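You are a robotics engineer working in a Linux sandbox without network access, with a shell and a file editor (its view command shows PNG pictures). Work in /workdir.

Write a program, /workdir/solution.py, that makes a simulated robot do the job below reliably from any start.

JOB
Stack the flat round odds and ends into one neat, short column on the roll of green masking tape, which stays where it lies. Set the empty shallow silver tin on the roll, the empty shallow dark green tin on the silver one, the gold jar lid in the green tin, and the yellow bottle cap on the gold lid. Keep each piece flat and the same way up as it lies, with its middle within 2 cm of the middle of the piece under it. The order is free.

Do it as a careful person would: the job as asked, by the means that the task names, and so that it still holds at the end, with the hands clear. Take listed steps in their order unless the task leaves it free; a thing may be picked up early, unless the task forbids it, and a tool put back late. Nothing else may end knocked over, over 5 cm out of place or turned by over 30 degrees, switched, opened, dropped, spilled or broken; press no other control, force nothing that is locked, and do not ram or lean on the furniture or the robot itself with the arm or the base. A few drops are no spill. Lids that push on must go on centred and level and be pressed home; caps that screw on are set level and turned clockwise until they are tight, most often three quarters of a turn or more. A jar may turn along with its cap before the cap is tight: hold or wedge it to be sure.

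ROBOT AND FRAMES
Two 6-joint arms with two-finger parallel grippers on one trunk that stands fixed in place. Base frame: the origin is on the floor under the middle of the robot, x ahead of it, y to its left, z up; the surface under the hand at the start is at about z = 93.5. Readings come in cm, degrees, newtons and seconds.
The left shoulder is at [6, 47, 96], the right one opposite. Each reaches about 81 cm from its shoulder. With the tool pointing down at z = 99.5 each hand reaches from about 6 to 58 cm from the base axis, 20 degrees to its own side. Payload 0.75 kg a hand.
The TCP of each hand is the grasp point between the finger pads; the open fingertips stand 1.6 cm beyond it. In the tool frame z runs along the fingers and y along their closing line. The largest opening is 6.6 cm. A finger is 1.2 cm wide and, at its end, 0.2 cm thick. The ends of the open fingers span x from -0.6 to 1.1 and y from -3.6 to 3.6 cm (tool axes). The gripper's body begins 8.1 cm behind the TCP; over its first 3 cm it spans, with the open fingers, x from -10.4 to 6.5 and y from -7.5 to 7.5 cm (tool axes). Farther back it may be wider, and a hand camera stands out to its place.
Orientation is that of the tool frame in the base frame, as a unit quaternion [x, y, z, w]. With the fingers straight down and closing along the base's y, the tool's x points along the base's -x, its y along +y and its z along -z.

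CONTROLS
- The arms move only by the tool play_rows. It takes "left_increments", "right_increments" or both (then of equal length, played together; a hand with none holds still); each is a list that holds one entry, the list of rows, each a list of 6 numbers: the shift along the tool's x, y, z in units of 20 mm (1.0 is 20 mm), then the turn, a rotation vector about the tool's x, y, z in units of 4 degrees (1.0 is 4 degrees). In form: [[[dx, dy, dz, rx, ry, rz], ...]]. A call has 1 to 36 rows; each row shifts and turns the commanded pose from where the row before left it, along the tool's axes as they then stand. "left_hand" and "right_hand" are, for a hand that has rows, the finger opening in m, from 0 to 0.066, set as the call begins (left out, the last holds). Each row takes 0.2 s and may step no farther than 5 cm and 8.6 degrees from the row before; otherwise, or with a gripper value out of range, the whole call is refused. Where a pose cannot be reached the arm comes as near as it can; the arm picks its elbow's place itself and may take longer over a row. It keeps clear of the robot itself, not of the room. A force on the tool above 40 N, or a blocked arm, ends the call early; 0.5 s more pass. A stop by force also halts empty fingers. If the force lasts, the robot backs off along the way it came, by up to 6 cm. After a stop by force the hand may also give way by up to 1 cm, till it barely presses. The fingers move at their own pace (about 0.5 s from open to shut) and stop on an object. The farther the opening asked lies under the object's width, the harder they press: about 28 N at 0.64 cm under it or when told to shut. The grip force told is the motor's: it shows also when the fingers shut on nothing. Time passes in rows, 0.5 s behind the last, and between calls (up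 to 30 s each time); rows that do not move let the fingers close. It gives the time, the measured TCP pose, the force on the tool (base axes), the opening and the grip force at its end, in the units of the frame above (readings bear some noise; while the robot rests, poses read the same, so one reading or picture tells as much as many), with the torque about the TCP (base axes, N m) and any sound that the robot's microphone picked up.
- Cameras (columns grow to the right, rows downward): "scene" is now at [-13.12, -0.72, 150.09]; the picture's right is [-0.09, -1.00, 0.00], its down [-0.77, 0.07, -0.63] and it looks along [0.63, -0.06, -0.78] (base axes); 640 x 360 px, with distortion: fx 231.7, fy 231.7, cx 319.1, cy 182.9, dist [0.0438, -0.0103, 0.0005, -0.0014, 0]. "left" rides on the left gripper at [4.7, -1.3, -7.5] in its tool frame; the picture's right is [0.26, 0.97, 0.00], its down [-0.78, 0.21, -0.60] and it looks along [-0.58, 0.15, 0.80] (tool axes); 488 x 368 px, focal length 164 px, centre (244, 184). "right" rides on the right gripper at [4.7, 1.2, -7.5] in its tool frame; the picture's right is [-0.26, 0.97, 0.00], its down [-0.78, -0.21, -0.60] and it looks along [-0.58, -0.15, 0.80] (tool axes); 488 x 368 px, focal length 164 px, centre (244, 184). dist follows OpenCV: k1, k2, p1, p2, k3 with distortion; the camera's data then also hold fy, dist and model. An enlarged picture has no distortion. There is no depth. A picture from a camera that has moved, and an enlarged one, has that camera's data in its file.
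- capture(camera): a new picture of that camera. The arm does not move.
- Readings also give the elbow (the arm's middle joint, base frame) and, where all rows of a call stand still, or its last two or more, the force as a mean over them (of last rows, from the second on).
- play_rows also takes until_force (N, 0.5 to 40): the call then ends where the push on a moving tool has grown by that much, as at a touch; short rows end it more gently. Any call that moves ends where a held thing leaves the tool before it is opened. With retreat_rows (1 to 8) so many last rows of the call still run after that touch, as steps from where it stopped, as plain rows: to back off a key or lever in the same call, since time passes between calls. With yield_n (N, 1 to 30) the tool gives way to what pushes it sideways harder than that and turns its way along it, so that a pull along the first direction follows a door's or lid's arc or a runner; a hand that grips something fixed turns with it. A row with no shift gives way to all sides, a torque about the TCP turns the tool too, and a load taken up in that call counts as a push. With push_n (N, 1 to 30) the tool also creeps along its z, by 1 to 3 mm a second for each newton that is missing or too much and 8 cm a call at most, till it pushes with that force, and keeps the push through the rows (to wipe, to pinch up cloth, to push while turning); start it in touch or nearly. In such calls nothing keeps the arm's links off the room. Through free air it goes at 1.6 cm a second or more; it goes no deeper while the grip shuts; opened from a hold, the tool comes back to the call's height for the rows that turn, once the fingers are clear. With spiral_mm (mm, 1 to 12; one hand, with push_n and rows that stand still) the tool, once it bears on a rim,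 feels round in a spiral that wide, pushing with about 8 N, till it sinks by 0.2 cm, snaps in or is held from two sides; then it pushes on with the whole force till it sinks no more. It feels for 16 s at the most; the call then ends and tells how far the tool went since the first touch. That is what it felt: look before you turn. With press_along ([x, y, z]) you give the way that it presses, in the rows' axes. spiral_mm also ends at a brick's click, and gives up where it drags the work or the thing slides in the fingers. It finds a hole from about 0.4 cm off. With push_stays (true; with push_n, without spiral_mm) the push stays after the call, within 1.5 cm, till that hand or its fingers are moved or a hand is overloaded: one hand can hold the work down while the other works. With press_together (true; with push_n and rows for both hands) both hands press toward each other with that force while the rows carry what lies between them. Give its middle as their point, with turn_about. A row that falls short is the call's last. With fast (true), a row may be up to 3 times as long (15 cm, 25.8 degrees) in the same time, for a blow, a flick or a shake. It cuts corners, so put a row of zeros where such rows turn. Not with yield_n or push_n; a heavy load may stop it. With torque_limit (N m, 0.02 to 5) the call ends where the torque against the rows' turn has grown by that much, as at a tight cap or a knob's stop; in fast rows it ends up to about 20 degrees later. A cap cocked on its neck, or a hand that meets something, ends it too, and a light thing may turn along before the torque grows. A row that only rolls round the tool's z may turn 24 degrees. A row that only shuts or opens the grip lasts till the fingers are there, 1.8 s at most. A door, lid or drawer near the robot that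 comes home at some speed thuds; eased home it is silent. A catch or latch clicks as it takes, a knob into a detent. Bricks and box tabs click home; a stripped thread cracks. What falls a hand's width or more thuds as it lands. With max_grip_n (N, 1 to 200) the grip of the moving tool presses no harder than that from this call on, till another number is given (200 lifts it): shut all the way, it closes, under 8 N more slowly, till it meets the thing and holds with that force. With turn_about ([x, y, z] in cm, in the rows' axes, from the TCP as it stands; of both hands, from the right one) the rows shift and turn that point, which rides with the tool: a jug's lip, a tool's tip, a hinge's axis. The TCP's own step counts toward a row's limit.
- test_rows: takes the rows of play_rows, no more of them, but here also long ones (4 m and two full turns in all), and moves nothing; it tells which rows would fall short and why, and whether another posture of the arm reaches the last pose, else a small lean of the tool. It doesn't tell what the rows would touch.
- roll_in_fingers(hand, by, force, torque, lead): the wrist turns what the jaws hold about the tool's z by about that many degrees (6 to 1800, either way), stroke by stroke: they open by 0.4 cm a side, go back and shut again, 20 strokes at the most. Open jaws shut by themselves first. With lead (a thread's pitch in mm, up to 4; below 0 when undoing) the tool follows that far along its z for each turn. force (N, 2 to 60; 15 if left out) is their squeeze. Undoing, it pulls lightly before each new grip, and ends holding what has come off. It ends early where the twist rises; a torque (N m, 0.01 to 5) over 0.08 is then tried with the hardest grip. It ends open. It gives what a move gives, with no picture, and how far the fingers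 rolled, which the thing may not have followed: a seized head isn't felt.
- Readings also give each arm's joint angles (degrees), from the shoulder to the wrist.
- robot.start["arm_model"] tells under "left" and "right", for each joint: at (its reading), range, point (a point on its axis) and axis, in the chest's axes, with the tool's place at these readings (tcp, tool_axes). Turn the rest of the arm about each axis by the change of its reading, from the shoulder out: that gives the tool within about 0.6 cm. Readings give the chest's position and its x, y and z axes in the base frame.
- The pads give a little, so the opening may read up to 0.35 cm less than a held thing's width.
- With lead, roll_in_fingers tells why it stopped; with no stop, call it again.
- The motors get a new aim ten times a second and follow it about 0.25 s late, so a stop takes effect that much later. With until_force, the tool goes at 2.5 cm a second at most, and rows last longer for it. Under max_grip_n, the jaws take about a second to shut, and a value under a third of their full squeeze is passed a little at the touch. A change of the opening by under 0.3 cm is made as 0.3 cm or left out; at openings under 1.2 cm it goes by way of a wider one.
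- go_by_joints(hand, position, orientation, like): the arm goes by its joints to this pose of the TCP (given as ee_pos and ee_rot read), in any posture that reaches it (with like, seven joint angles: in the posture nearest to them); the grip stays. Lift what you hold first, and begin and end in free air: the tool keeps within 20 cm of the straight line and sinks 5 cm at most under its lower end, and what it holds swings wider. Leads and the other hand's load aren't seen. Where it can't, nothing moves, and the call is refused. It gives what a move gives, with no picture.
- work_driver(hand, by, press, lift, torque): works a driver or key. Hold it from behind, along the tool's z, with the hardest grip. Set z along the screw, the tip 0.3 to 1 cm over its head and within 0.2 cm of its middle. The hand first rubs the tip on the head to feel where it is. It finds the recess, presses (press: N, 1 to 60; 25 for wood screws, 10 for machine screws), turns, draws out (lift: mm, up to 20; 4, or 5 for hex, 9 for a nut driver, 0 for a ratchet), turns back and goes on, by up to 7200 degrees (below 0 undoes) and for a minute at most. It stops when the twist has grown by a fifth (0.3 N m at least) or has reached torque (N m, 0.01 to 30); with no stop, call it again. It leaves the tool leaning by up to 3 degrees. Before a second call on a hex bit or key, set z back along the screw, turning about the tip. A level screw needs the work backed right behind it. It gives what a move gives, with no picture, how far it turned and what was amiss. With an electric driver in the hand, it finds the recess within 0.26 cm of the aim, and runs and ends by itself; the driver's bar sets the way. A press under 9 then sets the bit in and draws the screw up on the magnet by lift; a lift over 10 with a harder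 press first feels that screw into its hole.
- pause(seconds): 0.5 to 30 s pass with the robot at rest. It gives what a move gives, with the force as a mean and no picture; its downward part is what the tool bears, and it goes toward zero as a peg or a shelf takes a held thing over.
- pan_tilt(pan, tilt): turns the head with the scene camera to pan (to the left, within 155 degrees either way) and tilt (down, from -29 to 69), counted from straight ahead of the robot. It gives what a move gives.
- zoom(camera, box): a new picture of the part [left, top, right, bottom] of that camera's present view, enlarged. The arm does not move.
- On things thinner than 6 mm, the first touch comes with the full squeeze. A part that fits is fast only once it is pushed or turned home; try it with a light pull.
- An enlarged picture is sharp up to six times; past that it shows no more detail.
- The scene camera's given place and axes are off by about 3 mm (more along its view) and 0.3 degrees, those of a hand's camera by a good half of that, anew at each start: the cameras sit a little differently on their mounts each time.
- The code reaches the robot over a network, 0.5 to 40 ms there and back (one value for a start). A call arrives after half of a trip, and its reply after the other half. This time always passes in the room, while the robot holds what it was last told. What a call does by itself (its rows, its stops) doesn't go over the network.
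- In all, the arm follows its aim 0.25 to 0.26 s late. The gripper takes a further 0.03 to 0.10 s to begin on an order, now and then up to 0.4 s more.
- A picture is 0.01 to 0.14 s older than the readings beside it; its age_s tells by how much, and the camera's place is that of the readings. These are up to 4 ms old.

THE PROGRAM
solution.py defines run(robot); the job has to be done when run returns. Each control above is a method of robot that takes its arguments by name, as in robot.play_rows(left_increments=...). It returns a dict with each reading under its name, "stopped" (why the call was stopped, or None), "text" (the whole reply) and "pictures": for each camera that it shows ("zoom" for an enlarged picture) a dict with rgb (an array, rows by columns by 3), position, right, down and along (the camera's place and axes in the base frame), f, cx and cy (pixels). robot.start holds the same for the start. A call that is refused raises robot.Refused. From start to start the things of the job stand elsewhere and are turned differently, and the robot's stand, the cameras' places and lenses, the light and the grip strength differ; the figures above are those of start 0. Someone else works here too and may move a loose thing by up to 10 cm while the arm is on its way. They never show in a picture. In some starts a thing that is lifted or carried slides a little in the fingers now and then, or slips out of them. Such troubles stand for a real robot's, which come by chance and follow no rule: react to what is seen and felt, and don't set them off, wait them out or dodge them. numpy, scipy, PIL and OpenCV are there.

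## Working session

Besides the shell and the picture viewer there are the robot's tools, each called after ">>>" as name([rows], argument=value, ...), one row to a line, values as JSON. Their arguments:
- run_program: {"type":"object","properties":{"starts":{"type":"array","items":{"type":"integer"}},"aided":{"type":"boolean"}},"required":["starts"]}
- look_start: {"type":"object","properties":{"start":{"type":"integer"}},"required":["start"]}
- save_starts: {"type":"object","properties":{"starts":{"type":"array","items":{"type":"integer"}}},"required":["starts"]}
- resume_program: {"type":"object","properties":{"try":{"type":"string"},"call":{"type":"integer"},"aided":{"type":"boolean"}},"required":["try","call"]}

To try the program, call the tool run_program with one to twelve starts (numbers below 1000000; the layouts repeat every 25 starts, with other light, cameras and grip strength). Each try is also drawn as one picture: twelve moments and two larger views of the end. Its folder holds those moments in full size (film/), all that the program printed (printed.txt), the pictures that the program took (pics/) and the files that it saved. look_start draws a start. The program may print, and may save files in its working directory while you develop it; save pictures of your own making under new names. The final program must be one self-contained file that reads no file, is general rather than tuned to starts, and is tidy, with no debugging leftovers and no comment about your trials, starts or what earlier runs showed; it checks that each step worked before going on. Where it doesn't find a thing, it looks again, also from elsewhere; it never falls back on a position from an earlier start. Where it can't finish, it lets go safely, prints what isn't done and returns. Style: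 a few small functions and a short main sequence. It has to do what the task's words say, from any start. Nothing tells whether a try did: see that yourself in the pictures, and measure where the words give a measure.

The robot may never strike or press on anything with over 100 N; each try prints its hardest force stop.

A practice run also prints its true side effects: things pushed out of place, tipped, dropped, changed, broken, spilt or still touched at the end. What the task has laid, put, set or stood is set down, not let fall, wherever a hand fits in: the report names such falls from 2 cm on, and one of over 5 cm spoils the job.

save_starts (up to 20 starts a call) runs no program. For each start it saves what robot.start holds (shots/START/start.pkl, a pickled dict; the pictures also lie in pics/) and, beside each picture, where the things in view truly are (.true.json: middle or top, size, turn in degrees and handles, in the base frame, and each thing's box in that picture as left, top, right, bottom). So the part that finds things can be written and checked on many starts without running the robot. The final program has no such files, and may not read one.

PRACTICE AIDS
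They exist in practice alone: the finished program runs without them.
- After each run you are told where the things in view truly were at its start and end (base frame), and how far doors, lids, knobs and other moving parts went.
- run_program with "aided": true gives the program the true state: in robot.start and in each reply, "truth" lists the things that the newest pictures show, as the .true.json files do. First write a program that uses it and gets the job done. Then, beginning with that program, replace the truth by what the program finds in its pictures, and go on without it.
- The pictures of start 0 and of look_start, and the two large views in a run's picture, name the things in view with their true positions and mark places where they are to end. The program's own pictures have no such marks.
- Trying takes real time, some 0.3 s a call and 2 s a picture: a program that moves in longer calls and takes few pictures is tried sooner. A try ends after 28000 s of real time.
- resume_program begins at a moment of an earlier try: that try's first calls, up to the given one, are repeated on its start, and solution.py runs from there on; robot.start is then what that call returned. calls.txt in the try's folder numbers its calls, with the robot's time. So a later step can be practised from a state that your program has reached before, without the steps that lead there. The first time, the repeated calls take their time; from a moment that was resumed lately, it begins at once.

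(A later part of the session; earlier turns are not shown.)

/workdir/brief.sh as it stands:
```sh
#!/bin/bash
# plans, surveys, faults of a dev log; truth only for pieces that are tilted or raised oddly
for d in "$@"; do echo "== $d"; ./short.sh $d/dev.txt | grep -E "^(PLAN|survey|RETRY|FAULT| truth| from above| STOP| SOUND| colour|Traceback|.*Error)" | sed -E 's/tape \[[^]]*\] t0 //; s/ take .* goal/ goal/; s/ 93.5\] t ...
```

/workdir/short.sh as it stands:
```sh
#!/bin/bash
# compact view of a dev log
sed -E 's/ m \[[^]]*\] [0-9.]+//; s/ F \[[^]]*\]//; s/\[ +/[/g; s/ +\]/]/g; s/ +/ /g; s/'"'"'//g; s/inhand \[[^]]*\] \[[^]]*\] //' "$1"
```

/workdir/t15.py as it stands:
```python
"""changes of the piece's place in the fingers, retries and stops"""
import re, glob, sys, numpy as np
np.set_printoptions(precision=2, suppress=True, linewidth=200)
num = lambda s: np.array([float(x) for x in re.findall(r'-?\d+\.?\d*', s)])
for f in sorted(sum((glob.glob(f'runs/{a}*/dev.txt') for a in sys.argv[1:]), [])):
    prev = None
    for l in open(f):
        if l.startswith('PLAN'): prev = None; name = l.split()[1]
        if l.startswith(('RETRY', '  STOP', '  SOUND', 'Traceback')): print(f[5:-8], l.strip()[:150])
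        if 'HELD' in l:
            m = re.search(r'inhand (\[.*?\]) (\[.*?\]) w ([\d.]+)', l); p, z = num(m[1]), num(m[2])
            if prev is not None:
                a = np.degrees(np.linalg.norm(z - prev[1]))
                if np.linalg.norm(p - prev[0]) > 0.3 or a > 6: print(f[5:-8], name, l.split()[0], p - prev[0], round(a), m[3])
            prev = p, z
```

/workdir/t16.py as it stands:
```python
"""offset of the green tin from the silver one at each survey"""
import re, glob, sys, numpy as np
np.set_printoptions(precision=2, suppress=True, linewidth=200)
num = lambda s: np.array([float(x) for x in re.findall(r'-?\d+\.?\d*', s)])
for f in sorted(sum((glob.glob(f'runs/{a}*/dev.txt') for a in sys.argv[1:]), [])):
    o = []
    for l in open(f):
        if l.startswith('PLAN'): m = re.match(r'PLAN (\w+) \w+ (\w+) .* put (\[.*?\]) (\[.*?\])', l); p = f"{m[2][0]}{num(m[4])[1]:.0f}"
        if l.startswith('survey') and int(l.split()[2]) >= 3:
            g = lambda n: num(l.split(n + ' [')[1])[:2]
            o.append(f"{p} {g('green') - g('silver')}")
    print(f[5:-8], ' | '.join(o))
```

>>> run_program(starts=[516,566,591,503,534,565,596,627,658,689])

```text
start 516: the program ran to its end; ended at 207 s after 152 calls; force stops 0; side effects: none; picture: runs/016_start516/film.png
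truly, at the start (base frame, cm): tin of key leads middle [40.3, 32.2, 94.5], turned 61.0 degrees; masking tape middle [47.0, 5.0, 94.7], turned -90.0 degrees; green tin middle [34.5, -21.6, 94.5], turned 50.0 degrees; lid middle [38.0, 13.0, 94.2], turned -90.0 degrees; lid middle [38.0, -3.0, 94.1], turned -90.0 degrees; loose bare key middle [55.5, -12.3, 97.3], turned -90.0 degrees; loose bare key middle [58.8, -12.3, 97.3], turned -90.0 degrees; key cradle middle [58.8, -13.5, 95.1], turned -90.0 degrees; loose bare key middle [62.1, -12.3, 97.3], turned -90.0 degrees; mixing cup middle [62.0, 16.0, 97.8], turned -90.0 degrees; kitchen scale tare button middle [58.4, 27.5, 95.4], slid to -0.0 (shut 0.0, open 0.2); glue pot switch middle [66.4, -1.7, 98.2], turned to -14.0 degrees (shut -14.0, open 14.0)
truly, at the end (base frame, cm): tin of key leads middle [47.0, 5.0, 97.0], turned 27.0 degrees; masking tape middle [47.0, 5.0, 94.7], turned -90.0 degrees; green tin middle [46.8, 5.3, 99.0], turned 41.0 degrees; lid middle [46.8, 5.0, 99.1], turned -89.0 degrees; lid middle [46.9, 4.9, 100.5], turned -90.0 degrees; polishing rag middle [41.2, 59.5, 93.8], its own corners [[30.1, 68.2, 93.8], [32.8, 48.5, 94.1], [52.3, 51.1, 93.9], [49.9, 70.5, 93.8]], 100% lying open; sanding block middle [60.0, 53.0, 95.0], turned -10.0 degrees; white keytop middle [65.0, -48.5, 95.6], turned -90.0 degrees; white keytop middle [65.0, -45.0, 95.6], turned -90.0 degrees; white keytop middle [65.0, -52.0, 95.6], turned -90.0 degrees; white keytop middle [65.0, -55.5, 95.6], turned -90.0 degrees; white keytop middle [65.0, -59.0, 95.6], turned -90.0 degrees; white keytop middle [65.0, -62.5, 95.6], turned -90.0 degrees; keytop rack middle [64.7, -59.0, 95.0], turned -90.0 degrees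; white keytop middle [65.0, -66.0, 95.6], turned -90.0 degrees
truly, parts that move: kitchen scale tare button slides from 0 (shut) to 2 (open) mm: -0 at the start, -0 to -0 on the way, -0 at the end; glue pot switch turns from -14 (shut) to 14 (open) degrees: -14 at the start, -14 to -14 on the way, -14 at the end
The column is complete.

start 566: the program ran to its end; ended at 218 s after 163 calls; force stops 0; side effects: none; picture: runs/016_start566/film.png
truly, at the start (base frame, cm): tin of key leads middle [40.3, 32.2, 94.5], turned 61.0 degrees; masking tape middle [47.0, 5.0, 94.7], turned -90.0 degrees; green tin middle [34.5, -21.6, 94.5], turned 50.0 degrees; lid middle [38.0, 13.0, 94.2], turned -90.0 degrees; lid middle [38.0, -3.0, 94.1], turned -90.0 degrees; loose bare key middle [55.5, -12.3, 97.3], turned -90.0 degrees; kitchen scale tare button middle [58.4, 27.5, 95.4], slid to -0.0 (shut 0.0, open 0.2); mixing cup middle [62.0, 16.0, 97.8], turned -90.0 degrees; loose bare key middle [58.8, -12.3, 97.3], turned -90.0 degrees; key cradle middle [58.8, -13.5, 95.1], turned -90.0 degrees; loose bare key middle [62.1, -12.3, 97.3], turned -90.0 degrees; glue pot switch middle [66.4, -1.7, 98.2], turned to -14.0 degrees (shut -14.0, open 14.0); kitchen scale middle [67.0, 33.0, 94.4], turned -90.0 degrees
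truly, at the end (base frame, cm): tin of key leads middle [46.7, 5.1, 97.0], turned 23.0 degrees; masking tape middle [47.0, 5.0, 94.7], turned -90.0 degrees; green tin middle [46.9, 5.2, 99.0], turned 53.0 degrees; lid middle [46.7, 5.1, 99.1], turned -93.0 degrees; lid middle [46.9, 5.0, 100.5], turned -88.0 degrees; polishing rag middle [41.2, 59.5, 93.8], its own corners [[30.1, 68.2, 93.8], [32.8, 48.5, 94.1], [52.3, 51.1, 93.9], [49.9, 70.5, 93.8]], 100% lying open; sanding block middle [60.0, 53.0, 95.0], turned -10.0 degrees; white keytop middle [65.0, -48.5, 95.6], turned -90.0 degrees; white keytop middle [65.0, -45.0, 95.6], turned -90.0 degrees; white keytop middle [65.0, -52.0, 95.6], turned -90.0 degrees; white keytop middle [65.0, -55.5, 95.6], turned -90.0 degrees; white keytop middle [65.0, -59.0, 95.6], turned -90.0 degrees; white keytop middle [65.0, -62.5, 95.6], turned -90.0 degrees; keytop rack middle [64.7, -59.0, 95.0], turned -90.0 degrees; white keytop middle [65.0, -66.0, 95.6], turned -90.0 degrees
truly, parts that move: kitchen scale tare button slides from 0 (shut) to 2 (open) mm: -0 at the start, -0 to -0 on the way, -0 at the end; glue pot switch turns from -14 (shut) to 14 (open) degrees: -14 at the start, -14 to -14 on the way, -14 at the end
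Looking again: the silver tin has been moved
The column is complete.

start 591: the program ran to its end; ended at 208 s after 156 calls; force stops 0; side effects: none; picture: runs/016_start591/film.png
truly, at the start (base frame, cm): tin of key leads middle [40.3, 32.2, 94.5], turned 61.0 degrees; masking tape middle [47.0, 5.0, 94.7], turned -90.0 degrees; green tin middle [34.5, -21.6, 94.5], turned 50.0 degrees; lid middle [38.0, 13.0, 94.2], turned -90.0 degrees; lid middle [38.0, -3.0, 94.1], turned -90.0 degrees; loose bare key middle [55.5, -12.3, 97.3], turned -90.0 degrees; kitchen scale tare button middle [58.4, 27.5, 95.4], slid to -0.0 (shut 0.0, open 0.2); loose bare key middle [58.8, -12.3, 97.3], turned -90.0 degrees; mixing cup middle [62.0, 16.0, 97.8], turned -90.0 degrees; key cradle middle [58.8, -13.5, 95.1], turned -90.0 degrees; loose bare key middle [62.1, -12.3, 97.3], turned -90.0 degrees; glue pot switch middle [66.4, -1.7, 98.2], turned to -14.0 degrees (shut -14.0, open 14.0); kitchen scale middle [67.0, 33.0, 94.4], turned -90.0 degrees; polishing rag middle [41.2, 59.5, 93.8], its own corners [[30.1, 68.2, 93.8], [32.8, 48.5, 94.1], [52.3, 51.1, 93.9], [49.9, 70.5, 93.8]], 100% lying open
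truly, at the end (base frame, cm): tin of key leads middle [47.2, 5.0, 97.0], turned 28.0 degrees; masking tape middle [47.0, 5.0, 94.7], turned -90.0 degrees; green tin middle [47.3, 5.1, 99.0], turned 35.0 degrees; lid middle [47.5, 5.0, 99.1], turned -88.0 degrees; lid middle [47.5, 5.0, 100.5], turned -89.0 degrees; polishing rag middle [41.2, 59.5, 93.8], its own corners [[30.1, 68.2, 93.8], [32.8, 48.5, 94.1], [52.3, 51.1, 93.9], [49.9, 70.5, 93.8]], 100% lying open; sanding block middle [60.0, 53.0, 95.0], turned -10.0 degrees; white keytop middle [65.0, -48.5, 95.6], turned -90.0 degrees; white keytop middle [65.0, -45.0, 95.6], turned -90.0 degrees; white keytop middle [65.0, -52.0, 95.6], turned -90.0 degrees; white keytop middle [65.0, -55.5, 95.6], turned -90.0 degrees; white keytop middle [65.0, -59.0, 95.6], turned -90.0 degrees; white keytop middle [65.0, -62.5, 95.6], turned -90.0 degrees; keytop rack middle [64.7, -59.0, 95.0], turned -90.0 degrees; white keytop middle [65.0, -66.0, 95.6], turned -90.0 degrees
truly, parts that move: kitchen scale tare button slides from 0 (shut) to 2 (open) mm: -0 at the start, -0 to -0 on the way, -0 at the end; glue pot switch turns from -14 (shut) to 14 (open) degrees: -14 at the start, -14 to -14 on the way, -14 at the end
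The column is complete.

start 503: the program ran to its end; ended at 257 s after 191 calls; force stops 0; side effects: none; picture: runs/016_start503/film.png
truly, at the start (base frame, cm): tin of key leads middle [48.6, 39.7, 94.5], turned 108.0 degrees; masking tape middle [47.0, 15.0, 94.7], turned -90.0 degrees; green tin middle [45.5, -14.8, 94.5], turned -163.0 degrees; lid middle [38.0, 23.0, 94.2], turned -90.0 degrees; lid middle [38.0, 7.0, 94.1], turned -90.0 degrees; kitchen scale tare button middle [58.4, 37.5, 95.4], slid to -0.0 (shut 0.0, open 0.2); mixing cup middle [62.0, 26.0, 97.8], turned -90.0 degrees; loose bare key middle [55.5, -2.3, 97.3], turned -90.0 degrees; loose bare key middle [58.8, -2.3, 97.3], turned -90.0 degrees; key cradle middle [58.8, -3.5, 95.1], turned -90.0 degrees; kitchen scale middle [67.0, 43.0, 94.4], turned -90.0 degrees; loose bare key middle [62.1, -2.3, 97.3], turned -90.0 degrees; glue pot switch middle [66.4, 8.3, 98.2], turned to -14.0 degrees (shut -14.0, open 14.0); jar of glue pearls middle [77.0, 23.7, 98.9], turned 153.0 degrees; sanding block middle [60.0, 63.0, 95.0], turned -10.0 degrees; polishing rag middle [41.2, 69.5, 93.8], its own corners [[30.1, 78.2, 93.8], [32.8, 58.5, 94.1], [52.3, 61.1, 93.9], [50.0, 80.4, 93.8]], 100% lying open
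truly, at the end (base frame, cm): tin of key leads middle [47.1, 15.1, 97.0], turned 79.0 degrees; masking tape middle [47.0, 15.0, 94.7], turned -90.0 degrees; green tin middle [47.3, 15.5, 99.0], turned -135.0 degrees; lid middle [47.3, 15.6, 99.1], turned -86.0 degrees; lid middle [47.2, 15.4, 100.5], turned -78.0 degrees; polishing rag middle [41.2, 69.5, 93.8], its own corners [[30.1, 78.2, 93.8], [32.8, 58.5, 94.1], [52.3, 61.1, 93.9], [50.0, 80.4, 93.8]], 100% lying open; white keytop middle [65.0, -45.5, 95.6], turned -90.0 degrees; white keytop middle [65.0, -49.0, 95.6], turned -90.0 degrees; white keytop middle [65.0, -42.0, 95.6], turned -90.0 degrees; white keytop middle [65.0, -52.5, 95.6], turned -90.0 degrees; white keytop middle [65.0, -38.5, 95.6], turned -90.0 degrees; white keytop middle [65.0, -56.0, 95.6], turned -90.0 degrees; sanding block middle [60.0, 63.0, 95.0], turned -10.0 degrees; white keytop middle [65.0, -35.0, 95.6], turned -90.0 degrees; white keytop middle [65.0, -59.5, 95.6], turned -90.0 degrees; keytop rack middle [64.7, -49.0, 95.0], turned -90.0 degrees
truly, parts that move: kitchen scale tare button slides from 0 (shut) to 2 (open) mm: -0 at the start, -0 to -0 on the way, -0 at the end; glue pot switch turns from -14 (shut) to 14 (open) degrees: -14 at the start, -14 to -14 on the way, -14 at the end; jacket thermometer needle turns from 0 (shut) to 270 (open) degrees: 0 at the start, 0 to 0 on the way, 0 at the end
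Looking again: the green tin is not where it was
The column is complete.

start 534: the program ran to its end; ended at 224 s after 163 calls; force stops 0; side effects: none; picture: runs/016_start534/film.png
truly, at the start (base frame, cm): tin of key leads middle [51.5, 21.6, 94.5], turned 25.0 degrees; masking tape middle [52.0, 0.0, 94.7], turned -90.0 degrees; green tin middle [43.0, -27.4, 94.5], turned 2.0 degrees; lid middle [43.0, 8.0, 94.2], turned -90.0 degrees; lid middle [43.0, -8.0, 94.1], turned -90.0 degrees; polishing rag middle [46.2, 54.5, 93.8], its own corners [[35.1, 63.2, 93.8], [37.8, 43.5, 94.1], [57.3, 46.1, 93.9], [55.0, 65.4, 93.8]], 100% lying open; loose bare key middle [60.5, -17.3, 97.3], turned -90.0 degrees; loose bare key middle [63.8, -17.3, 97.3], turned -90.0 degrees; key cradle middle [63.8, -18.5, 95.1], turned -90.0 degrees; loose bare key middle [67.1, -17.3, 97.3], turned -90.0 degrees; sanding block middle [65.0, 48.0, 95.0], turned -10.0 degrees; glue pot switch middle [71.4, -6.7, 98.2], turned to -14.0 degrees (shut -14.0, open 14.0); safety goggles middle [75.6, 91.0, 99.7], turned -70.0 degrees
truly, at the end (base frame, cm): tin of key leads middle [52.0, 0.1, 97.0], turned 0.0 degrees; masking tape middle [52.0, 0.0, 94.7], turned -90.0 degrees; green tin middle [52.2, -0.2, 99.0], turned 19.0 degrees; lid middle [52.2, -0.3, 99.1], turned -92.0 degrees; lid middle [52.4, -0.1, 100.5], turned -93.0 degrees; polishing rag middle [46.2, 54.5, 93.8], its own corners [[35.1, 63.2, 93.8], [37.8, 43.5, 94.1], [57.3, 46.1, 93.9], [55.0, 65.4, 93.8]], 100% lying open; sanding block middle [65.0, 48.0, 95.0], turned -10.0 degrees; white keytop middle [70.0, -50.0, 95.6], turned -90.0 degrees; white keytop middle [70.0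, -53.5, 95.6], turned -90.0 degrees; white keytop middle [70.0, -57.0, 95.6], turned -90.0 degrees
truly, parts that move: glue pot switch turns from -14 (shut) to 14 (open) degrees: -14 at the start, -14 to -14 on the way, -14 at the end; kitchen scale tare button slides from 0 (shut) to 2 (open) mm: -0 at the start, -0 to -0 on the way, -0 at the end
Looking again: the green tin has been moved
The column is complete.

start 565: the program ran to its end; ended at 223 s after 162 calls; force stops 0; side effects: none; picture: runs/016_start565/film.png
truly, at the start (base frame, cm): tin of key leads middle [44.2, 24.4, 94.5], turned -3.0 degrees; masking tape middle [52.0, 0.0, 94.7], turned -90.0 degrees; green tin middle [52.1, -20.2, 94.5], turned -88.0 degrees; lid middle [43.0, 8.0, 94.2], turned -90.0 degrees; lid middle [43.0, -8.0, 94.1], turned -90.0 degrees; kitchen scale tare button middle [63.4, 22.5, 95.4], slid to -0.0 (shut 0.0, open 0.2); loose bare key middle [60.5, -17.3, 97.3], turned -90.0 degrees; mixing cup middle [67.0, 11.0, 97.8], turned -90.0 degrees; loose bare key middle [63.8, -17.3, 97.3], turned -90.0 degrees; key cradle middle [63.8, -18.5, 95.1], turned -90.0 degrees; loose bare key middle [67.1, -17.3, 97.3], turned -90.0 degrees; polishing rag middle [46.2, 54.5, 93.8], its own corners [[35.1, 63.2, 93.8], [37.8, 43.5, 94.1], [57.3, 46.1, 93.9], [55.0, 65.4, 93.8]], 100% lying open
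truly, at the end (base frame, cm): tin of key leads middle [52.1, 0.0, 97.0], turned -24.0 degrees; masking tape middle [52.0, 0.0, 94.7], turned -90.0 degrees; green tin middle [52.4, 0.0, 99.0], turned -75.0 degrees; lid middle [52.4, 0.1, 99.1], turned -89.0 degrees; lid middle [52.4, 0.1, 100.5], turned -99.0 degrees; polishing rag middle [46.2, 54.5, 93.8], its own corners [[35.1, 63.2, 93.8], [37.8, 43.5, 94.1], [57.3, 46.1, 93.9], [55.0, 65.4, 93.8]], 100% lying open; sanding block middle [65.0, 48.0, 95.0], turned -10.0 degrees; white keytop middle [70.0, -50.0, 95.6], turned -90.0 degrees; white keytop middle [70.0, -53.5, 95.6], turned -90.0 degrees; white keytop middle [70.0, -57.0, 95.6], turned -90.0 degrees
truly, parts that move: kitchen scale tare button slides from 0 (shut) to 2 (open) mm: -0 at the start, -0 to -0 on the way, -0 at the end; glue pot switch turns from -14 (shut) to 14 (open) degrees: -14 at the start, -14 to -14 on the way, -14 at the end
Looking again: the silver tin has been moved
The column is complete.

start 596: the program ran to its end; ended at 206 s after 152 calls; force stops 0; side effects: none; picture: runs/016_start596/film.png
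truly, at the start (base frame, cm): tin of key leads middle [44.7, 28.7, 94.5], turned 127.0 degrees; masking tape middle [47.0, 5.0, 94.7], turned -90.0 degrees; green tin middle [44.3, -13.6, 94.5], turned 81.0 degrees; lid middle [38.0, 13.0, 94.2], turned -90.0 degrees; lid middle [38.0, -3.0, 94.1], turned -90.0 degrees; loose bare key middle [55.5, -12.3, 97.3], turned -90.0 degrees; loose bare key middle [58.8, -12.3, 97.3], turned -90.0 degrees; key cradle middle [58.8, -13.5, 95.1], turned -90.0 degrees; mixing cup middle [62.0, 16.0, 97.8], turned -90.0 degrees; loose bare key middle [62.1, -12.3, 97.3], turned -90.0 degrees; glue pot switch middle [66.4, -1.7, 98.2], turned to -14.0 degrees (shut -14.0, open 14.0); kitchen scale middle [67.0, 33.0, 94.4], turned -90.0 degrees; polishing rag middle [41.2, 59.5, 93.8], its own corners [[30.1, 68.2, 93.8], [32.8, 48.5, 94.1], [52.3, 51.1, 93.9], [49.9, 70.5, 93.8]], 100% lying open; jar of glue pearls middle [72.0, 17.8, 98.9], turned -103.0 degrees
truly, at the end (base frame, cm): tin of key leads middle [47.2, 4.8, 97.0], turned 110.0 degrees; masking tape middle [47.0, 5.0, 94.7], turned -90.0 degrees; green tin middle [47.5, 4.8, 99.0], turned 96.0 degrees; lid middle [47.5, 4.8, 99.1], turned -89.0 degrees; lid middle [47.6, 4.8, 100.5], turned -88.0 degrees; polishing rag middle [41.2, 59.5, 93.8], its own corners [[30.1, 68.2, 93.8], [32.8, 48.5, 94.1], [52.3, 51.1, 93.9], [49.9, 70.5, 93.8]], 100% lying open; sanding block middle [60.0, 53.0, 95.0], turned -10.0 degrees; white keytop middle [65.0, -48.5, 95.6], turned -90.0 degrees; white keytop middle [65.0, -45.0, 95.6], turned -90.0 degrees; white keytop middle [65.0, -52.0, 95.6], turned -90.0 degrees; white keytop middle [65.0, -55.5, 95.6], turned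 -90.0 degrees; white keytop middle [65.0, -59.0, 95.6], turned -90.0 degrees; white keytop middle [65.0, -62.5, 95.6], turned -90.0 degrees; keytop rack middle [64.7, -59.0, 95.0], turned -90.0 degrees; white keytop middle [65.0, -66.0, 95.6], turned -90.0 degrees
truly, parts that move: glue pot switch turns from -14 (shut) to 14 (open) degrees: -14 at the start, -14 to -14 on the way, -14 at the end; kitchen scale tare button slides from 0 (shut) to 2 (open) mm: -0 at the start, -0 to -0 on the way, -0 at the end; jacket thermometer needle turns from 0 (shut) to 270 (open) degrees: 0 at the start, 0 to 0 on the way, 0 at the end
The column is complete.

start 627: the program ran to its end; ended at 204 s after 154 calls; force stops 0; side effects: none; picture: runs/016_start627/film.png
truly, at the start (base frame, cm): tin of key leads middle [42.4, 31.8, 94.5], turned -72.0 degrees; masking tape middle [47.0, 5.0, 94.7], turned -90.0 degrees; green tin middle [43.7, -17.5, 94.5], turned 6.0 degrees; lid middle [38.0, 13.0, 94.2], turned -90.0 degrees; lid middle [38.0, -3.0, 94.1], turned -90.0 degrees; loose bare key middle [55.5, -12.3, 97.3], turned -90.0 degrees; loose bare key middle [58.8, -12.3, 97.3], turned -90.0 degrees; key cradle middle [58.8, -13.5, 95.1], turned -90.0 degrees; loose bare key middle [62.1, -12.3, 97.3], turned -90.0 degrees; mixing cup middle [62.0, 16.0, 97.8], turned -90.0 degrees; glue pot switch middle [66.4, -1.7, 98.2], turned to -14.0 degrees (shut -14.0, open 14.0)
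truly, at the end (base frame, cm): tin of key leads middle [46.9, 4.8, 97.0], turned -97.0 degrees; masking tape middle [47.0, 5.0, 94.7], turned -90.0 degrees; green tin middle [46.7, 4.9, 99.0], turned 18.0 degrees; lid middle [46.7, 4.8, 99.1], turned -90.0 degrees; lid middle [47.0, 4.9, 100.5], turned -79.0 degrees; polishing rag middle [41.2, 59.5, 93.8], its own corners [[30.1, 68.2, 93.8], [32.8, 48.5, 94.1], [52.3, 51.1, 93.9], [50.0, 70.4, 93.8]], 100% lying open; sanding block middle [60.0, 53.0, 95.0], turned -10.0 degrees; white keytop middle [65.0, -48.5, 95.6], turned -90.0 degrees; white keytop middle [65.0, -45.0, 95.6], turned -90.0 degrees; white keytop middle [65.0, -52.0, 95.6], turned -90.0 degrees; white keytop middle [65.0, -55.5, 95.6], turned -90.0 degrees; white keytop middle [65.0, -59.0, 95.6], turned -90.0 degrees; white keytop middle [65.0, -62.5, 95.6], turned -90.0 degrees; keytop rack middle [64.7, -59.0, 95.0], turned -90.0 degrees; white keytop middle [65.0, -66.0, 95.6], turned -90.0 degrees
truly, parts that move: glue pot switch turns from -14 (shut) to 14 (open) degrees: -14 at the start, -14 to -14 on the way, -14 at the end; kitchen scale tare button slides from 0 (shut) to 2 (open) mm: -0 at the start, -0 to -0 on the way, -0 at the end
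The column is complete.

start 658: the program ran to its end; ended at 202 s after 152 calls; force stops 0; side effects: none; picture: runs/016_start658/film.png
truly, at the start (base frame, cm): tin of key leads middle [46.5, 44.8, 94.5], turned -170.0 degrees; masking tape middle [52.0, 15.0, 94.7], turned -90.0 degrees; green tin middle [51.8, -8.3, 94.5], turned -164.0 degrees; lid middle [43.0, 23.0, 94.2], turned -90.0 degrees; lid middle [43.0, 7.0, 94.1], turned -90.0 degrees; kitchen scale tare button middle [63.4, 37.5, 95.4], slid to -0.0 (shut 0.0, open 0.2); polishing rag middle [46.2, 69.5, 93.8], its own corners [[35.1, 78.2, 93.8], [37.8, 58.5, 94.1], [57.3, 61.1, 93.9], [54.9, 80.5, 93.8]], 100% lying open; mixing cup middle [67.0, 26.0, 97.8], turned -90.0 degrees; kitchen scale middle [72.0, 43.0, 94.4], turned -90.0 degrees; sanding block middle [65.0, 63.0, 95.0], turned -10.0 degrees; white keytop middle [70.0, -45.5, 95.6], turned -90.0 degrees; white keytop middle [70.0, -49.0, 95.6], turned -90.0 degrees; white keytop middle [70.0, -42.0, 95.6], turned -90.0 degrees; white keytop middle [70.0, -52.5, 95.6], turned -90.0 degrees; white keytop middle [70.0, -38.5, 95.6], turned -90.0 degrees; white keytop middle [70.0, -56.0, 95.6], turned -90.0 degrees
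truly, at the end (base frame, cm): tin of key leads middle [52.0, 14.8, 97.0], turned 158.0 degrees; masking tape middle [52.0, 15.0, 94.7], turned -90.0 degrees; green tin middle [51.9, 14.7, 99.0], turned -133.0 degrees; lid middle [51.8, 14.5, 99.1], turned -94.0 degrees; lid middle [52.0, 14.6, 100.5], turned -79.0 degrees; polishing rag middle [46.2, 69.5, 93.8], its own corners [[35.1, 78.2, 93.8], [37.8, 58.5, 94.1], [57.3, 61.1, 93.9], [54.9, 80.5, 93.8]], 100% lying open; white keytop middle [70.0, -45.5, 95.6], turned -90.0 degrees; white keytop middle [70.0, -49.0, 95.6], turned -90.0 degrees; white keytop middle [70.0, -42.0, 95.6], turned -90.0 degrees; white keytop middle [70.0, -52.5, 95.6], turned -90.0 degrees; sanding block middle [65.0, 63.0, 95.0], turned -10.0 degrees; white keytop middle [70.0, -38.5, 95.6], turned -90.0 degrees; white keytop middle [70.0, -56.0, 95.6], turned -90.0 degrees
truly, parts that move: kitchen scale tare button slides from 0 (shut) to 2 (open) mm: -0 at the start, -0 to -0 on the way, -0 at the end; glue pot switch turns from -14 (shut) to 14 (open) degrees: -14 at the start, -14 to -14 on the way, -14 at the end
The column is complete.

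start 689: the program ran to its end; ended at 196 s after 146 calls; force stops 0; side effects: none; picture: runs/016_start689/film.png
truly, at the start (base frame, cm): tin of key leads middle [45.1, 35.4, 94.5], turned -96.0 degrees; masking tape middle [47.0, 15.0, 94.7], turned -90.0 degrees; green tin middle [37.8, -12.4, 94.5], turned 29.0 degrees; lid middle [38.0, 23.0, 94.2], turned -90.0 degrees; lid middle [38.0, 7.0, 94.1], turned -90.0 degrees; polishing rag middle [41.2, 69.5, 93.8], its own corners [[30.1, 78.2, 93.8], [32.8, 58.5, 94.1], [52.3, 61.1, 93.9], [49.9, 80.5, 93.8]], 100% lying open; white keytop middle [65.0, -49.0, 95.6], turned -90.0 degrees; white keytop middle [65.0, -45.5, 95.6], turned -90.0 degrees; white keytop middle [65.0, -52.5, 95.6], turned -90.0 degrees; white keytop middle [65.0, -42.0, 95.6], turned -90.0 degrees; white keytop middle [65.0, -38.5, 95.6], turned -90.0 degrees; white keytop middle [65.0, -56.0, 95.6], turned -90.0 degrees; white keytop middle [65.0, -59.5, 95.6], turned -90.0 degrees; white keytop middle [65.0, -35.0, 95.6], turned -90.0 degrees; keytop rack middle [64.7, -49.0, 95.0], turned -90.0 degrees; white keytop middle [65.0, -63.0, 95.6], turned -90.0 degrees
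truly, at the end (base frame, cm): tin of key leads middle [47.3, 15.1, 97.0], turned -116.0 degrees; masking tape middle [47.0, 15.0, 94.7], turned -90.0 degrees; green tin middle [47.3, 14.6, 99.0], turned 40.0 degrees; lid middle [47.2, 14.4, 99.1], turned -91.0 degrees; lid middle [47.3, 14.5, 100.5], turned -78.0 degrees; polishing rag middle [41.2, 69.5, 93.8], its own corners [[30.1, 78.2, 93.8], [32.8, 58.5, 94.1], [52.3, 61.1, 93.9], [49.9, 80.5, 93.8]], 100% lying open; white keytop middle [65.0, -49.0, 95.6], turned -90.0 degrees; white keytop middle [65.0, -45.5, 95.6], turned -90.0 degrees; white keytop middle [65.0, -52.5, 95.6], turned -90.0 degrees; white keytop middle [65.0, -42.0, 95.6], turned -90.0 degrees; white keytop middle [65.0, -38.5, 95.6], turned -90.0 degrees; white keytop middle [65.0, -56.0, 95.6], turned -90.0 degrees; sanding block middle [60.0, 63.0, 95.0], turned -10.0 degrees; white keytop middle [65.0, -59.5, 95.6], turned -90.0 degrees; white keytop middle [65.0, -35.0, 95.6], turned -90.0 degrees; keytop rack middle [64.7, -49.0, 95.0], turned -90.0 degrees
truly, parts that move: kitchen scale tare button slides from 0 (shut) to 2 (open) mm: -0 at the start, -0 to -0 on the way, -0 at the end; glue pot switch turns from -14 (shut) to 14 (open) degrees: -14 at the start, -14 to -14 on the way, -14 at the end
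The column is complete.
```

```bash
cd /workdir && python3 t16.py 016; python3 t17.py 016; python3 t18.py 016; grep -h hollow runs/016*/dev.txt | awk '{print $2,$3,$4}' | sort | tr '\n' ';'; echo; python3 t15.py 016 2>&1 | tail -20; ./brief.sh runs/016_start503
```

```text
016_start503 l20 [0.44 0.19] | l10 [0.59 0.3 ] | l10 [0.49 0.43]
016_start516 r40 [0.07 0.28] | l25 [0.02 0.22] | l25 [-0.06  0.34]
016_start534 r40 [ 0.4  -0.27] | l40 [ 0.29 -0.15] | r40 [ 0.26 -0.27]
016_start565 r40 [ 0.31 -0.04] | r40 [ 0.36 -0.01] | r40 [0.36 0.  ]
016_start566 r40 [0.22 0.23] | l20 [0.25 0.08] | l25 [0.05 0.02]
016_start591 r40 [0.44 0.04] | l25 [0.44 0.02] | l25 [0.37 0.15]
016_start596 r40 [0.3  0.11] | l25 [0.28 0.12] | l25 [0.35 0.02]
016_start627 r40 [0.15 0.15] | l20 [-0.06  0.2 ] | l25 [-0.13  0.2 ]
016_start658 l45 [0.24 0.05] | l20 [ 0.07 -0.03] | l20 [-0.01 -0.15]
016_start689 l35 [ 0.07 -0.48] | l10 [ 0.03 -0.48] | l10 [ 0.04 -0.47]
[[-0.01 -0.    0.16  0.17  0.2   0.24  0.29  0.29  0.41  0.44]
 [10.   25.   10.   25.   25.   25.   40.   25.   40.   20.  ]
 [ 0.04 -0.19  0.01 -0.02 -0.05  0.03 -0.06  0.04  0.01 -0.14]
 [ 0.16  0.21  0.01  0.12  0.07  0.14  0.12  0.15  0.01  0.14]]
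('bottle', np.False_) 8 mean [err, sank, first, last] [-0.02 -0.14  0.33  0.19] std [0.07 0.11 0.12 0.14] min [-0.12 -0.29  0.14 -0.01] max [ 0.11 -0.01  0.53  0.44]
('bottle', np.True_) 2 mean [err, sank, first, last] [ 0.07 -0.12  0.37  0.35] std [0.   0.05 0.06 0.06] min [ 0.07 -0.17  0.31  0.29] max [ 0.07 -0.07  0.43  0.41]
('green', np.False_) 2 mean [err, sank, first, last] [-0.01 -0.04  0.87  0.59] std [0.07 0.02 0.14 0.09] min [-0.09 -0.06  0.73  0.5 ] max [ 0.06 -0.02  1.01  0.68]
('green', np.True_) 9 mean [err, sank, first, last] [-0.04 -0.02  0.9   0.81] std [0.14 0.02 0.13 0.15] min [-0.27 -0.06  0.62  0.48] max [0.11 0.02 1.03 1.  ]
('jar', np.False_) 8 mean [err, sank, first, last] [ 0.   -0.13  0.65  0.67] std [0.06 0.07 0.09 0.07] min [-0.11 -0.26  0.51  0.59] max [ 0.06 -0.03  0.8   0.81]
('jar', np.True_) 2 mean [err, sank, first, last] [-0.07 -0.05  0.78  0.75] std [0.01 0.   0.04 0.03] min [-0.09 -0.05  0.74  0.71] max [-0.06 -0.05  0.82  0.78]
('silver', np.False_) 8 mean [err, sank, first, last] [-0.04 -0.04  0.79  0.91] std [0.08 0.02 0.08 0.49] min [-0.17 -0.1   0.63  0.29] max [ 0.08 -0.02  0.88  1.99]
('silver', np.True_) 2 mean [err, sank, first, last] [-0.01 -0.07  0.81  0.81] std [0.06 0.01 0.02 0.  ] min [-0.07 -0.08  0.79  0.8 ] max [ 0.05 -0.05  0.82  0.81]
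bottle cap 0.012;bottle cap 0.023;bottle cap 0.025;bottle cap 0.028;bottle cap 0.029;bottle cap 0.03;bottle cap 0.033;bottle cap 0.039;bottle cap 0.048;bottle cap 0.048;jar lid 0.039;jar lid 0.05;jar lid 0.058;jar lid 0.06;jar lid 0.068;jar lid 0.073;jar lid 0.074;jar lid 0.077;jar lid 0.111;jar lid 0.14;
016_start503 RETRY the green tin is not where it was
016_start503 green look#104 [ 0.01 -0.25 -0.24] 1 0.31
016_start534 RETRY the green tin has been moved
016_start565 RETRY the silver tin has been moved
016_start566 RETRY the silver tin has been moved
016_start591 bottle look#138 [-0.02  0.07  0.03] 6 3.11
016_start596 silver look#23 [ 0.29 -0.14  1.06] 5 0.16
016_start596 bottle look#136 [-0.14 -0.01  0.33] 6 3.09
016_start596 bottle look#139 [ 0.1  -0.06 -0.3 ] 5 3.09
016_start689 silver look#23 [ 0.01 -0.15 -0.26] 2 0.2
016_start689 silver look#29 [ 0.08 -0.32 -0.25] 2 0.2
== runs/016_start503
survey#7 stacked 1 wants silver tin askew 0.77 silver [48.83 39.94] 0.69 green [45.5 -14.84] 0.75 lid [38.08 23.13] 0.77 cap [38.1 7.05] 0.79
PLAN silver tin left cost 0 goal [47.23 15.12 96.]
survey#39 stacked 2 wants green tin askew 0.77 silver [47.13 15.24 96.] t1 0.56 green [45.5 -14.84] 0.75 lid [38.08 23.12] 0.77 cap [38.12 7.07] 0.79
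PLAN green tin right cost 23 goal [39. -3. 93.5]
RETRY the green tin is not where it was
survey#53 stacked 2 wants green tin askew 0.78 silver [47.15 15.25 96.] t1 0.57 green [43.32 -21.27] 0.75 lid [38.08 23.13] 0.77 cap [38.09 7.05] 0.79
PLAN green tin right cost 23 goal [39. -3. 93.5]
survey#87 stacked 2 wants green tin askew green tin 0.78 silver [47.15 15.25 96.] t1 0.57 green [38.03 -2.72 94.62] t0 0.68 lid [38.08 23.11] 0.77 cap [38.11 7.07] 0.80
PLAN green tin left cost 2 goal [47.15 15.25 98.]
 colour silver tin False [-0.74 -0.49 -0.05] [5.27 0.45 6.31 4.88]
survey#122 stacked 3 wants jar lid askew 0.76 silver [47.1 15.23 96.] t0 0.59 green [47.54 15.42 98.] t1 0.70 lid [38.08 23.13] 0.77 cap [38.09 7.06] 0.80
PLAN jar lid left cost 0 goal [47.54 15.42 98.4]
 colour silver tin False [-0.83 0.07 0.54] [8.78 5.34 1.07 2.82]
 colour green tin False [-0.83 0.05 0.54] [8.75 5.3 1.09 2.81]
survey#157 stacked 4 wants bottle cap askew 0.77 silver [47.1 15.22 96.] t0 0.59 green [47.69 15.52 98.] t0 0.62 lid [47.69 15.56 98.4] t1 0.67 cap [38.1 7.06] 0.79
PLAN bottle cap left cost 0 goal [47.69 15.56 99.9]
 colour silver tin False [-0.83 0.06 0.67] [10.36 6.12 1.04 2.72]
 colour green tin False [-0.84 0.05 0.65] [10.03 5.93 1.07 2.75]
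survey#191 stacked 5 wants None askew 0.77 silver [47.11 15.22 96.] t0 0.59 green [47.6 15.65 98.] t0 0.65 lid [47.58 15.7 98.4] t0 0.63 cap [47.52 15.47 99.9] t0 0.71
```

View /workdir/runs/016_start503/film.png

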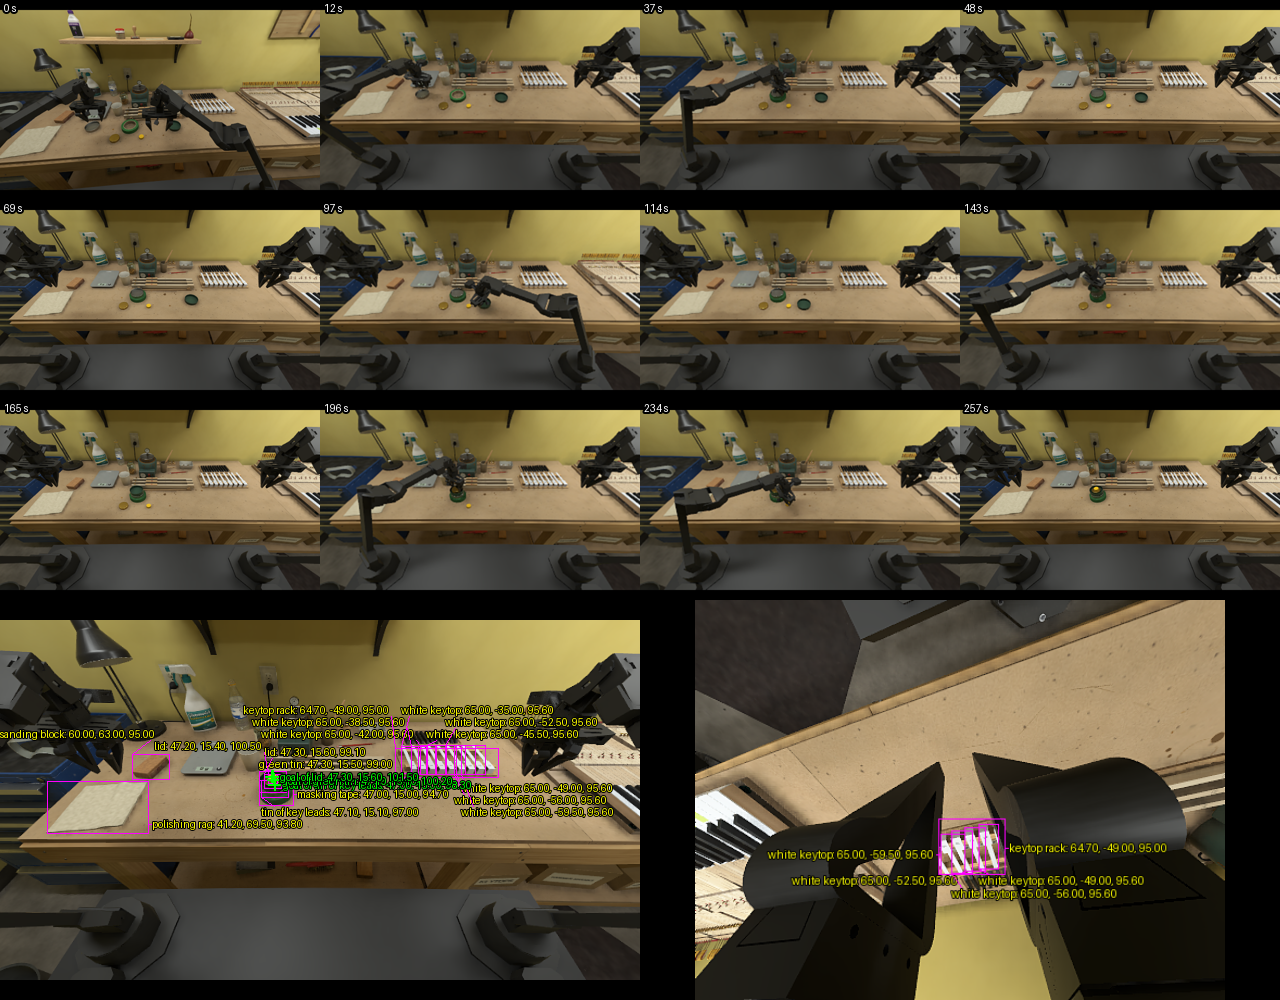

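```bash
cd /workdir && ./short.sh runs/016_start596/dev.txt | sed -n 1,40p | cut -c1-260; echo; ./short.sh runs/016_start503/dev.txt | awk '/survey#87/,/survey#122/' | cut -c1-260
```

```text
survey#7 stacked 1 wants silver tin askew tape [47.1 5.45 93.5] t0 0.78 silver [44.75 28.98 93.5] t0 0.65 green [44.18 -13. 93.5] t0 0.68 lid [38.04 13.38 93.5] t0 0.75 cap [38.04 -2.5 93.5] t0 0.70
PLAN silver tin left cost 2 take [42.83 25.17 96.18] [-24.93 20.] put [43.97 2.54 98.68] [-45.31 20.] goal [47.1 5.45 96.]
 fingers#8 [3.] -> 3.0 0.0 moved [-0.13 0.07 -0.02]
 travel#9 goal [42.83 25.17 99.28] err [-0.31 0.17 2.49] lag [-0.07 0.03 -0.11] stretch 18.4
 has_moved False 0.42
 look#11 E [0.08 0.15 -0.12] [-2.18 -0.44 -0.2] {tape: 0.75, silver: 0.57, green: 0.22, lid: 0.72} 
 nudge#12 [0.35 -0.35 -2.97] -> err [-0.1 0.02 0.] [0.02 -0.02 0.29] lag [-0.17 0.04 -0.11]
 look#13 E [0.09 0.16 -0.09] [-2.16 -0.39 -0.19] {tape: 0.78, silver: 0.55, lid: 0.72} 
 nudge#14 [0.1 -0.03 -0.97] -> err [0.04 0.02 -0.03] [0.08 0.02 -0.05] lag [-0.13 0.06 -0.15]
 look#15 E [0.07 0.18 -0.09] [-2.07 -0.19 -0.15] {tape: 0.84, silver: 0.51, lid: 0.72} 
 nudge#16 [-0.08 -0.03 -1.33] -> err [0.05 0.03 -0.09] [-0.16 0.05 -0.15] lag [-0.08 0.09 -0.23]
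 look#17 E [0.08 0.17 -0.09] [-1.98 -0.04 -0.06] {tape: 0.24, silver: 0.53, lid: 0.72} 
 nudge#18 [-0.03 -0.02 -0.26] -> err [0.08 0.11 0.01] [-0. 0.2 0.23] lag [0. 0.2 -0.23]
 fingers#19 [0 200] -> 0.2 32.1 moved [-0.04 -0.04 -0.04]
 travel#20 goal [42.87 25.24 97.65] err [-0.29 0.21 0.63] lag [-0.14 0.12 -1.99] stretch 19.1
 look#21 E [0.17 0.23 -0.13] [-1.89 0.09 -0.5] {tape: 0.77, lid: 0.74, silver: 0.54} HELD [44.18 29.29 95.6] tilt 0.9 w 0.2 true 
 travel#22 goal [44.19 2.5 100.21] err [-0.26 0.41 2.59] lag [-0.02 0.13 -0.99] stretch 3.9
 look#23 E [0.26 0.26 -0.13] [-1.99 0.31 -0.22] {tape: 0.77, green: 0.65, cap: 0.65, silver: 0.54} HELD [46.87 5.71 99.07] tilt 6.4 w 0.16 true 
 nudge#24 [0.35 -0.63 -1.97] -> err [-0.09 0.06 0.11] [-3.27 -2.56 -0.27] lag [-0.11 0.19 -0.9]
 look#25 E [0.26 0.26 -0.13] [-2. -0.03 -0.26] {tape: 0.77, green: 0.63, cap: 0.6, silver: 0.6} HELD [47.29 5.29 97.24] tilt 6.8 w 0.16 true 
 nudge#26 [0.12 -0.18 -0.78] -> err [-0.09 -0.05 -0.13] [-3.05 -2.4 -0.17] lag [-0.2 0.14 -1.04]
 look#27 E [0.25 0.27 -0.13] [-1.93 0.22 -0.44] {tape: 0.76, green: 0.69, cap: 0.58, silver: 0.57} HELD [47.08 5.23 96.28] tilt 2.1 w 0.16 true 
 nudge#28 [0.13 0.15 -0.24] -> err [-0.02 -0.24 0.11] [-1.4 -1.23 -0.09] lag [-0.22 -0.09 -0.92]
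 nudge#29 [0.02 0.24 -0.25] -> err [0.01 -0.21 0.18] [-1.61 -1.38 0.02] lag [-0.22 -0.3 -0.74]
 ease#30 moved [0.03 -0.03 0.05] lag [-0.17 0.11 -0.99]
 fingers#31 [1.76] -> 1.76 0.1 moved [-0.01 -0.09 0.11]
 travel#32 goal [44.36 2.01 102.46] err [-0.2 0.36 2.39] lag [0.12 -0.03 -1.21] stretch 1.3
 travel#33 goal [44.16 2.37 106.5] err [-0.61 0.71 0.14] lag [0.51 -0.63 -3.38] stretch 1.3
survey#39 stacked 2 wants green tin askew tape [47.09 5.43 93.5] t0 0.71 silver [47.14 5.25 96.] t0 0.61 green [44.19 -12.98 93.5] t0 0.68 lid [38.03 13.38 93.5] t0 0.75 cap [38.04 -2.5 93.5] t0 0.72
PLAN green tin right cost 20 take [40.91 -10.18 96.14] [41.7 40.] put [43.1 6.76 100.64] [61.79 40.] goal [47.14 5.25 98.]
 fingers#40 [3.] -> 3.0 0.1 moved [-0.35 -0.09 0.04]
 travel#41 goal [40.91 -10.18 99.24] err [-0.39 -0.4 2.79] lag [-0.2 -0.18 -0.3] stretch 18.3
 has_moved False 0.27
 look#43 E [-0.61 0.94 0.11] [-0.12 -1.77 3.26] {tape: 0.75, silver: 0.62, green: 0.73, lid: 0.55, cap: 0.65} 
 nudge#44 [0.63 -0.66 -3.52] -> err [-0.04 0.25 -0.14] [0.47 -0.08 0.02] lag [-0.2 0.06 -0.37]
 nudge#45 [0.04 -0.25 0.] -> err [-0.04 -0.07 -0.27] [-0.48 0.43 -0.09] lag [-0.25 -0.02 -0.62]
 look#46 E [-0.68 0.9 0.09] [0.03 -2.02 3.19] {tape: 0.82, green: 0.75, lid: 0.59, cap: 0.65} 
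 nudge#47 [-0.02 0.07 -0.66] -> err [0.12 -0.02 0.23] [-0.05 0.09 0.39] lag [-0.12 -0.03 -0.4]
 nudge#48 [-0.12 0.02 -0.23] -> err [0.08 -0.09 -0.09] [-0.04 -0.11 -0.15] lag [-0.05 -0.13 -0.49]
 look#49 E [-0.71 0.9 0.12] [-0.07 -2. 3.15] {tape: 0.66, green: 0.76, lid: 0.58, cap: 0.64} 

survey#87 stacked 2 wants green tin askew green tin tape [47.11 15.08 93.5] t0 0.78 silver [47.15 15.25 96.] t1 0.57 green [38.03 -2.72 94.62] t0 0.68 lid [38.08 23.11 93.5] t0 0.77 cap [38.11 7.07 93.5] t0 0.80
PLAN green tin left cost 2 take [34.38 -4.93 97.3] [-57.21 19.87] put [44.43 11.95 100.68] [-37.65 20.] goal [47.15 15.25 98.]
 fingers#88 [3.] -> 3.02 0.2 moved [-0.45 0.07 0.01]
 travel#89 goal [34.38 -4.93 101.9] err [-0.07 0.57 3.23] lag [0.15 0.17 -0.36] stretch 2.3
 has_moved False 0.52
 look#91 E [-0.47 -0.68 -0.09] [-0.37 -2.02 0.99] {cap: 0.63} 
 nudge#92 [1.26 -0.28 -6.5] -> err [-0.1 -0.12 -0.16] [-0.18 -0.03 -0.38] lag [0.05 0.05 -0.5]
 look#93 E [-0.37 -0.86 0.04] [-0.99 -2.42 1.1] {green: 0.63} 
 nudge#94 [0.29 0.16 -0.69] -> err [-0. -0.05 -0.1] [0.13 0.17 0.2] lag [0.05 0.01 -0.6]
 look#95 E [-0.33 -0.88 0.1] [-1.47 -2.5 1.22] {green: 0.64} 
 nudge#96 [0.04 0.03 -1.18] -> err [-0.04 0.04 -0.16] [0.15 0.04 -0.07] lag [0.01 0.05 -0.77]
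 look#97 E [-0.34 -0.91 0.15] [-1.71 -2.46 1.34] {green: 0.61} 
 nudge#98 [0.05 -0.01 -0.14] -> err [-0.03 0.02 0.06] [0.33 -0.16 -0.12] lag [-0.02 0.07 -0.71]
 fingers#99 [0 200] -> 0.31 32.9 moved [-0. -0.05 -0.02]
 travel#100 goal [35.51 -4.87 97.46] err [-0.04 0.27 0.12] lag [0.06 0.1 -3.49] stretch 3.7
 look#101 E [-0.34 -0.91 0.15] [-1.71 -2.46 1.34] {green: 0.57} HELD [39.24 -2.5 94.84] tilt 0.9 w 0.31 true 
 travel#102 goal [44.33 12.05 102.4] err [-0.13 0.12 1.04] lag [0.24 -0.2 -2.09] stretch 8.7
 look#104 E [-0.39 -0.77 -0.27] [-2.13 -1.85 1.13] {tape: 0.76, silver: 0.5, cap: 0.65, green: 0.69} HELD [46.87 15.5 101.14] tilt 1.2 w 0.31 true 
 nudge#105 [0.21 -0.26 -1.92] -> err [-0.02 0.09 0.6] [-0.4 0.06 0.08] lag [0.09 0.11 -0.29]
 nudge#106 [0.02 -0.09 -0.6] -> err [-0.07 -0.01 -0.14] [-0.03 -0.32 0.03] lag [0.02 0.1 -0.42]
 look#107 E [-0.34 -0.8 -0.3] [-2.05 -2.15 1.36] {tape: 0.73, silver: 0.48, cap: 0.65, green: 0.72} HELD [47.03 15.24 99.19] tilt 0.4 w 0.31 true 
 nudge#108 [0.14 -0. -0.67] -> err [-0.08 -0.07 0.16] [0.02 0.05 -0.12] lag [-0.06 0.03 -0.26]
 nudge#109 [0.08 0.07 -0.16] -> err [0.04 -0.05 -0.09] [0.02 0.05 -0.12] lag [-0.02 -0.02 -0.35]
 look#110 E [-0.33 -0.79 -0.29] [-2.1 -2.14 1.38] {tape: 0.73, silver: 0.43, cap: 0.61, green: 0.72} HELD [47.18 15.2 98.41] tilt 0.1 w 0.31 true 
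 nudge#111 [-0.03 0.04 -0.42] -> err [0.05 -0.02 0.18] [0.07 -0.14 -0.18] lag [0.03 -0.04 -0.17]
 nudge#112 [-0.05 0.02 -0.25] -> err [0.09 -0.05 0.18] [-0.04 -0.31 0.19] lag [0.12 -0.09 0.01]
 ease#113 moved [-0.1 0.08 0.03] lag [-0.12 0.06 -0.32]
 fingers#114 [1.92] -> 1.93 0.0 moved [0.07 -0.03 -0.17]
 travel#115 goal [44.57 12.16 102.93] err [-0.33 0.33 0.49] lag [0.04 0.01 -2.65] stretch 8.8
 travel#116 goal [44.23 12.49 106.5] err [-0.35 0.35 0.51] lag [0.2 -0.12 -2.6] stretch 7.5
 colour silver tin False [-0.74 -0.49 -0.05] [5.27 0.45 6.31 4.88]
survey#122 stacked 3 wants jar lid askew tape [47.13 15.07 93.5] t0 0.76 silver [47.1 15.23 96.] t0 0.59 green [47.54 15.42 98.] t1 0.70 lid [38.08 23.13 93.5] t0 0.77 cap [38.09 7.06 93.5] t0 0.80
```

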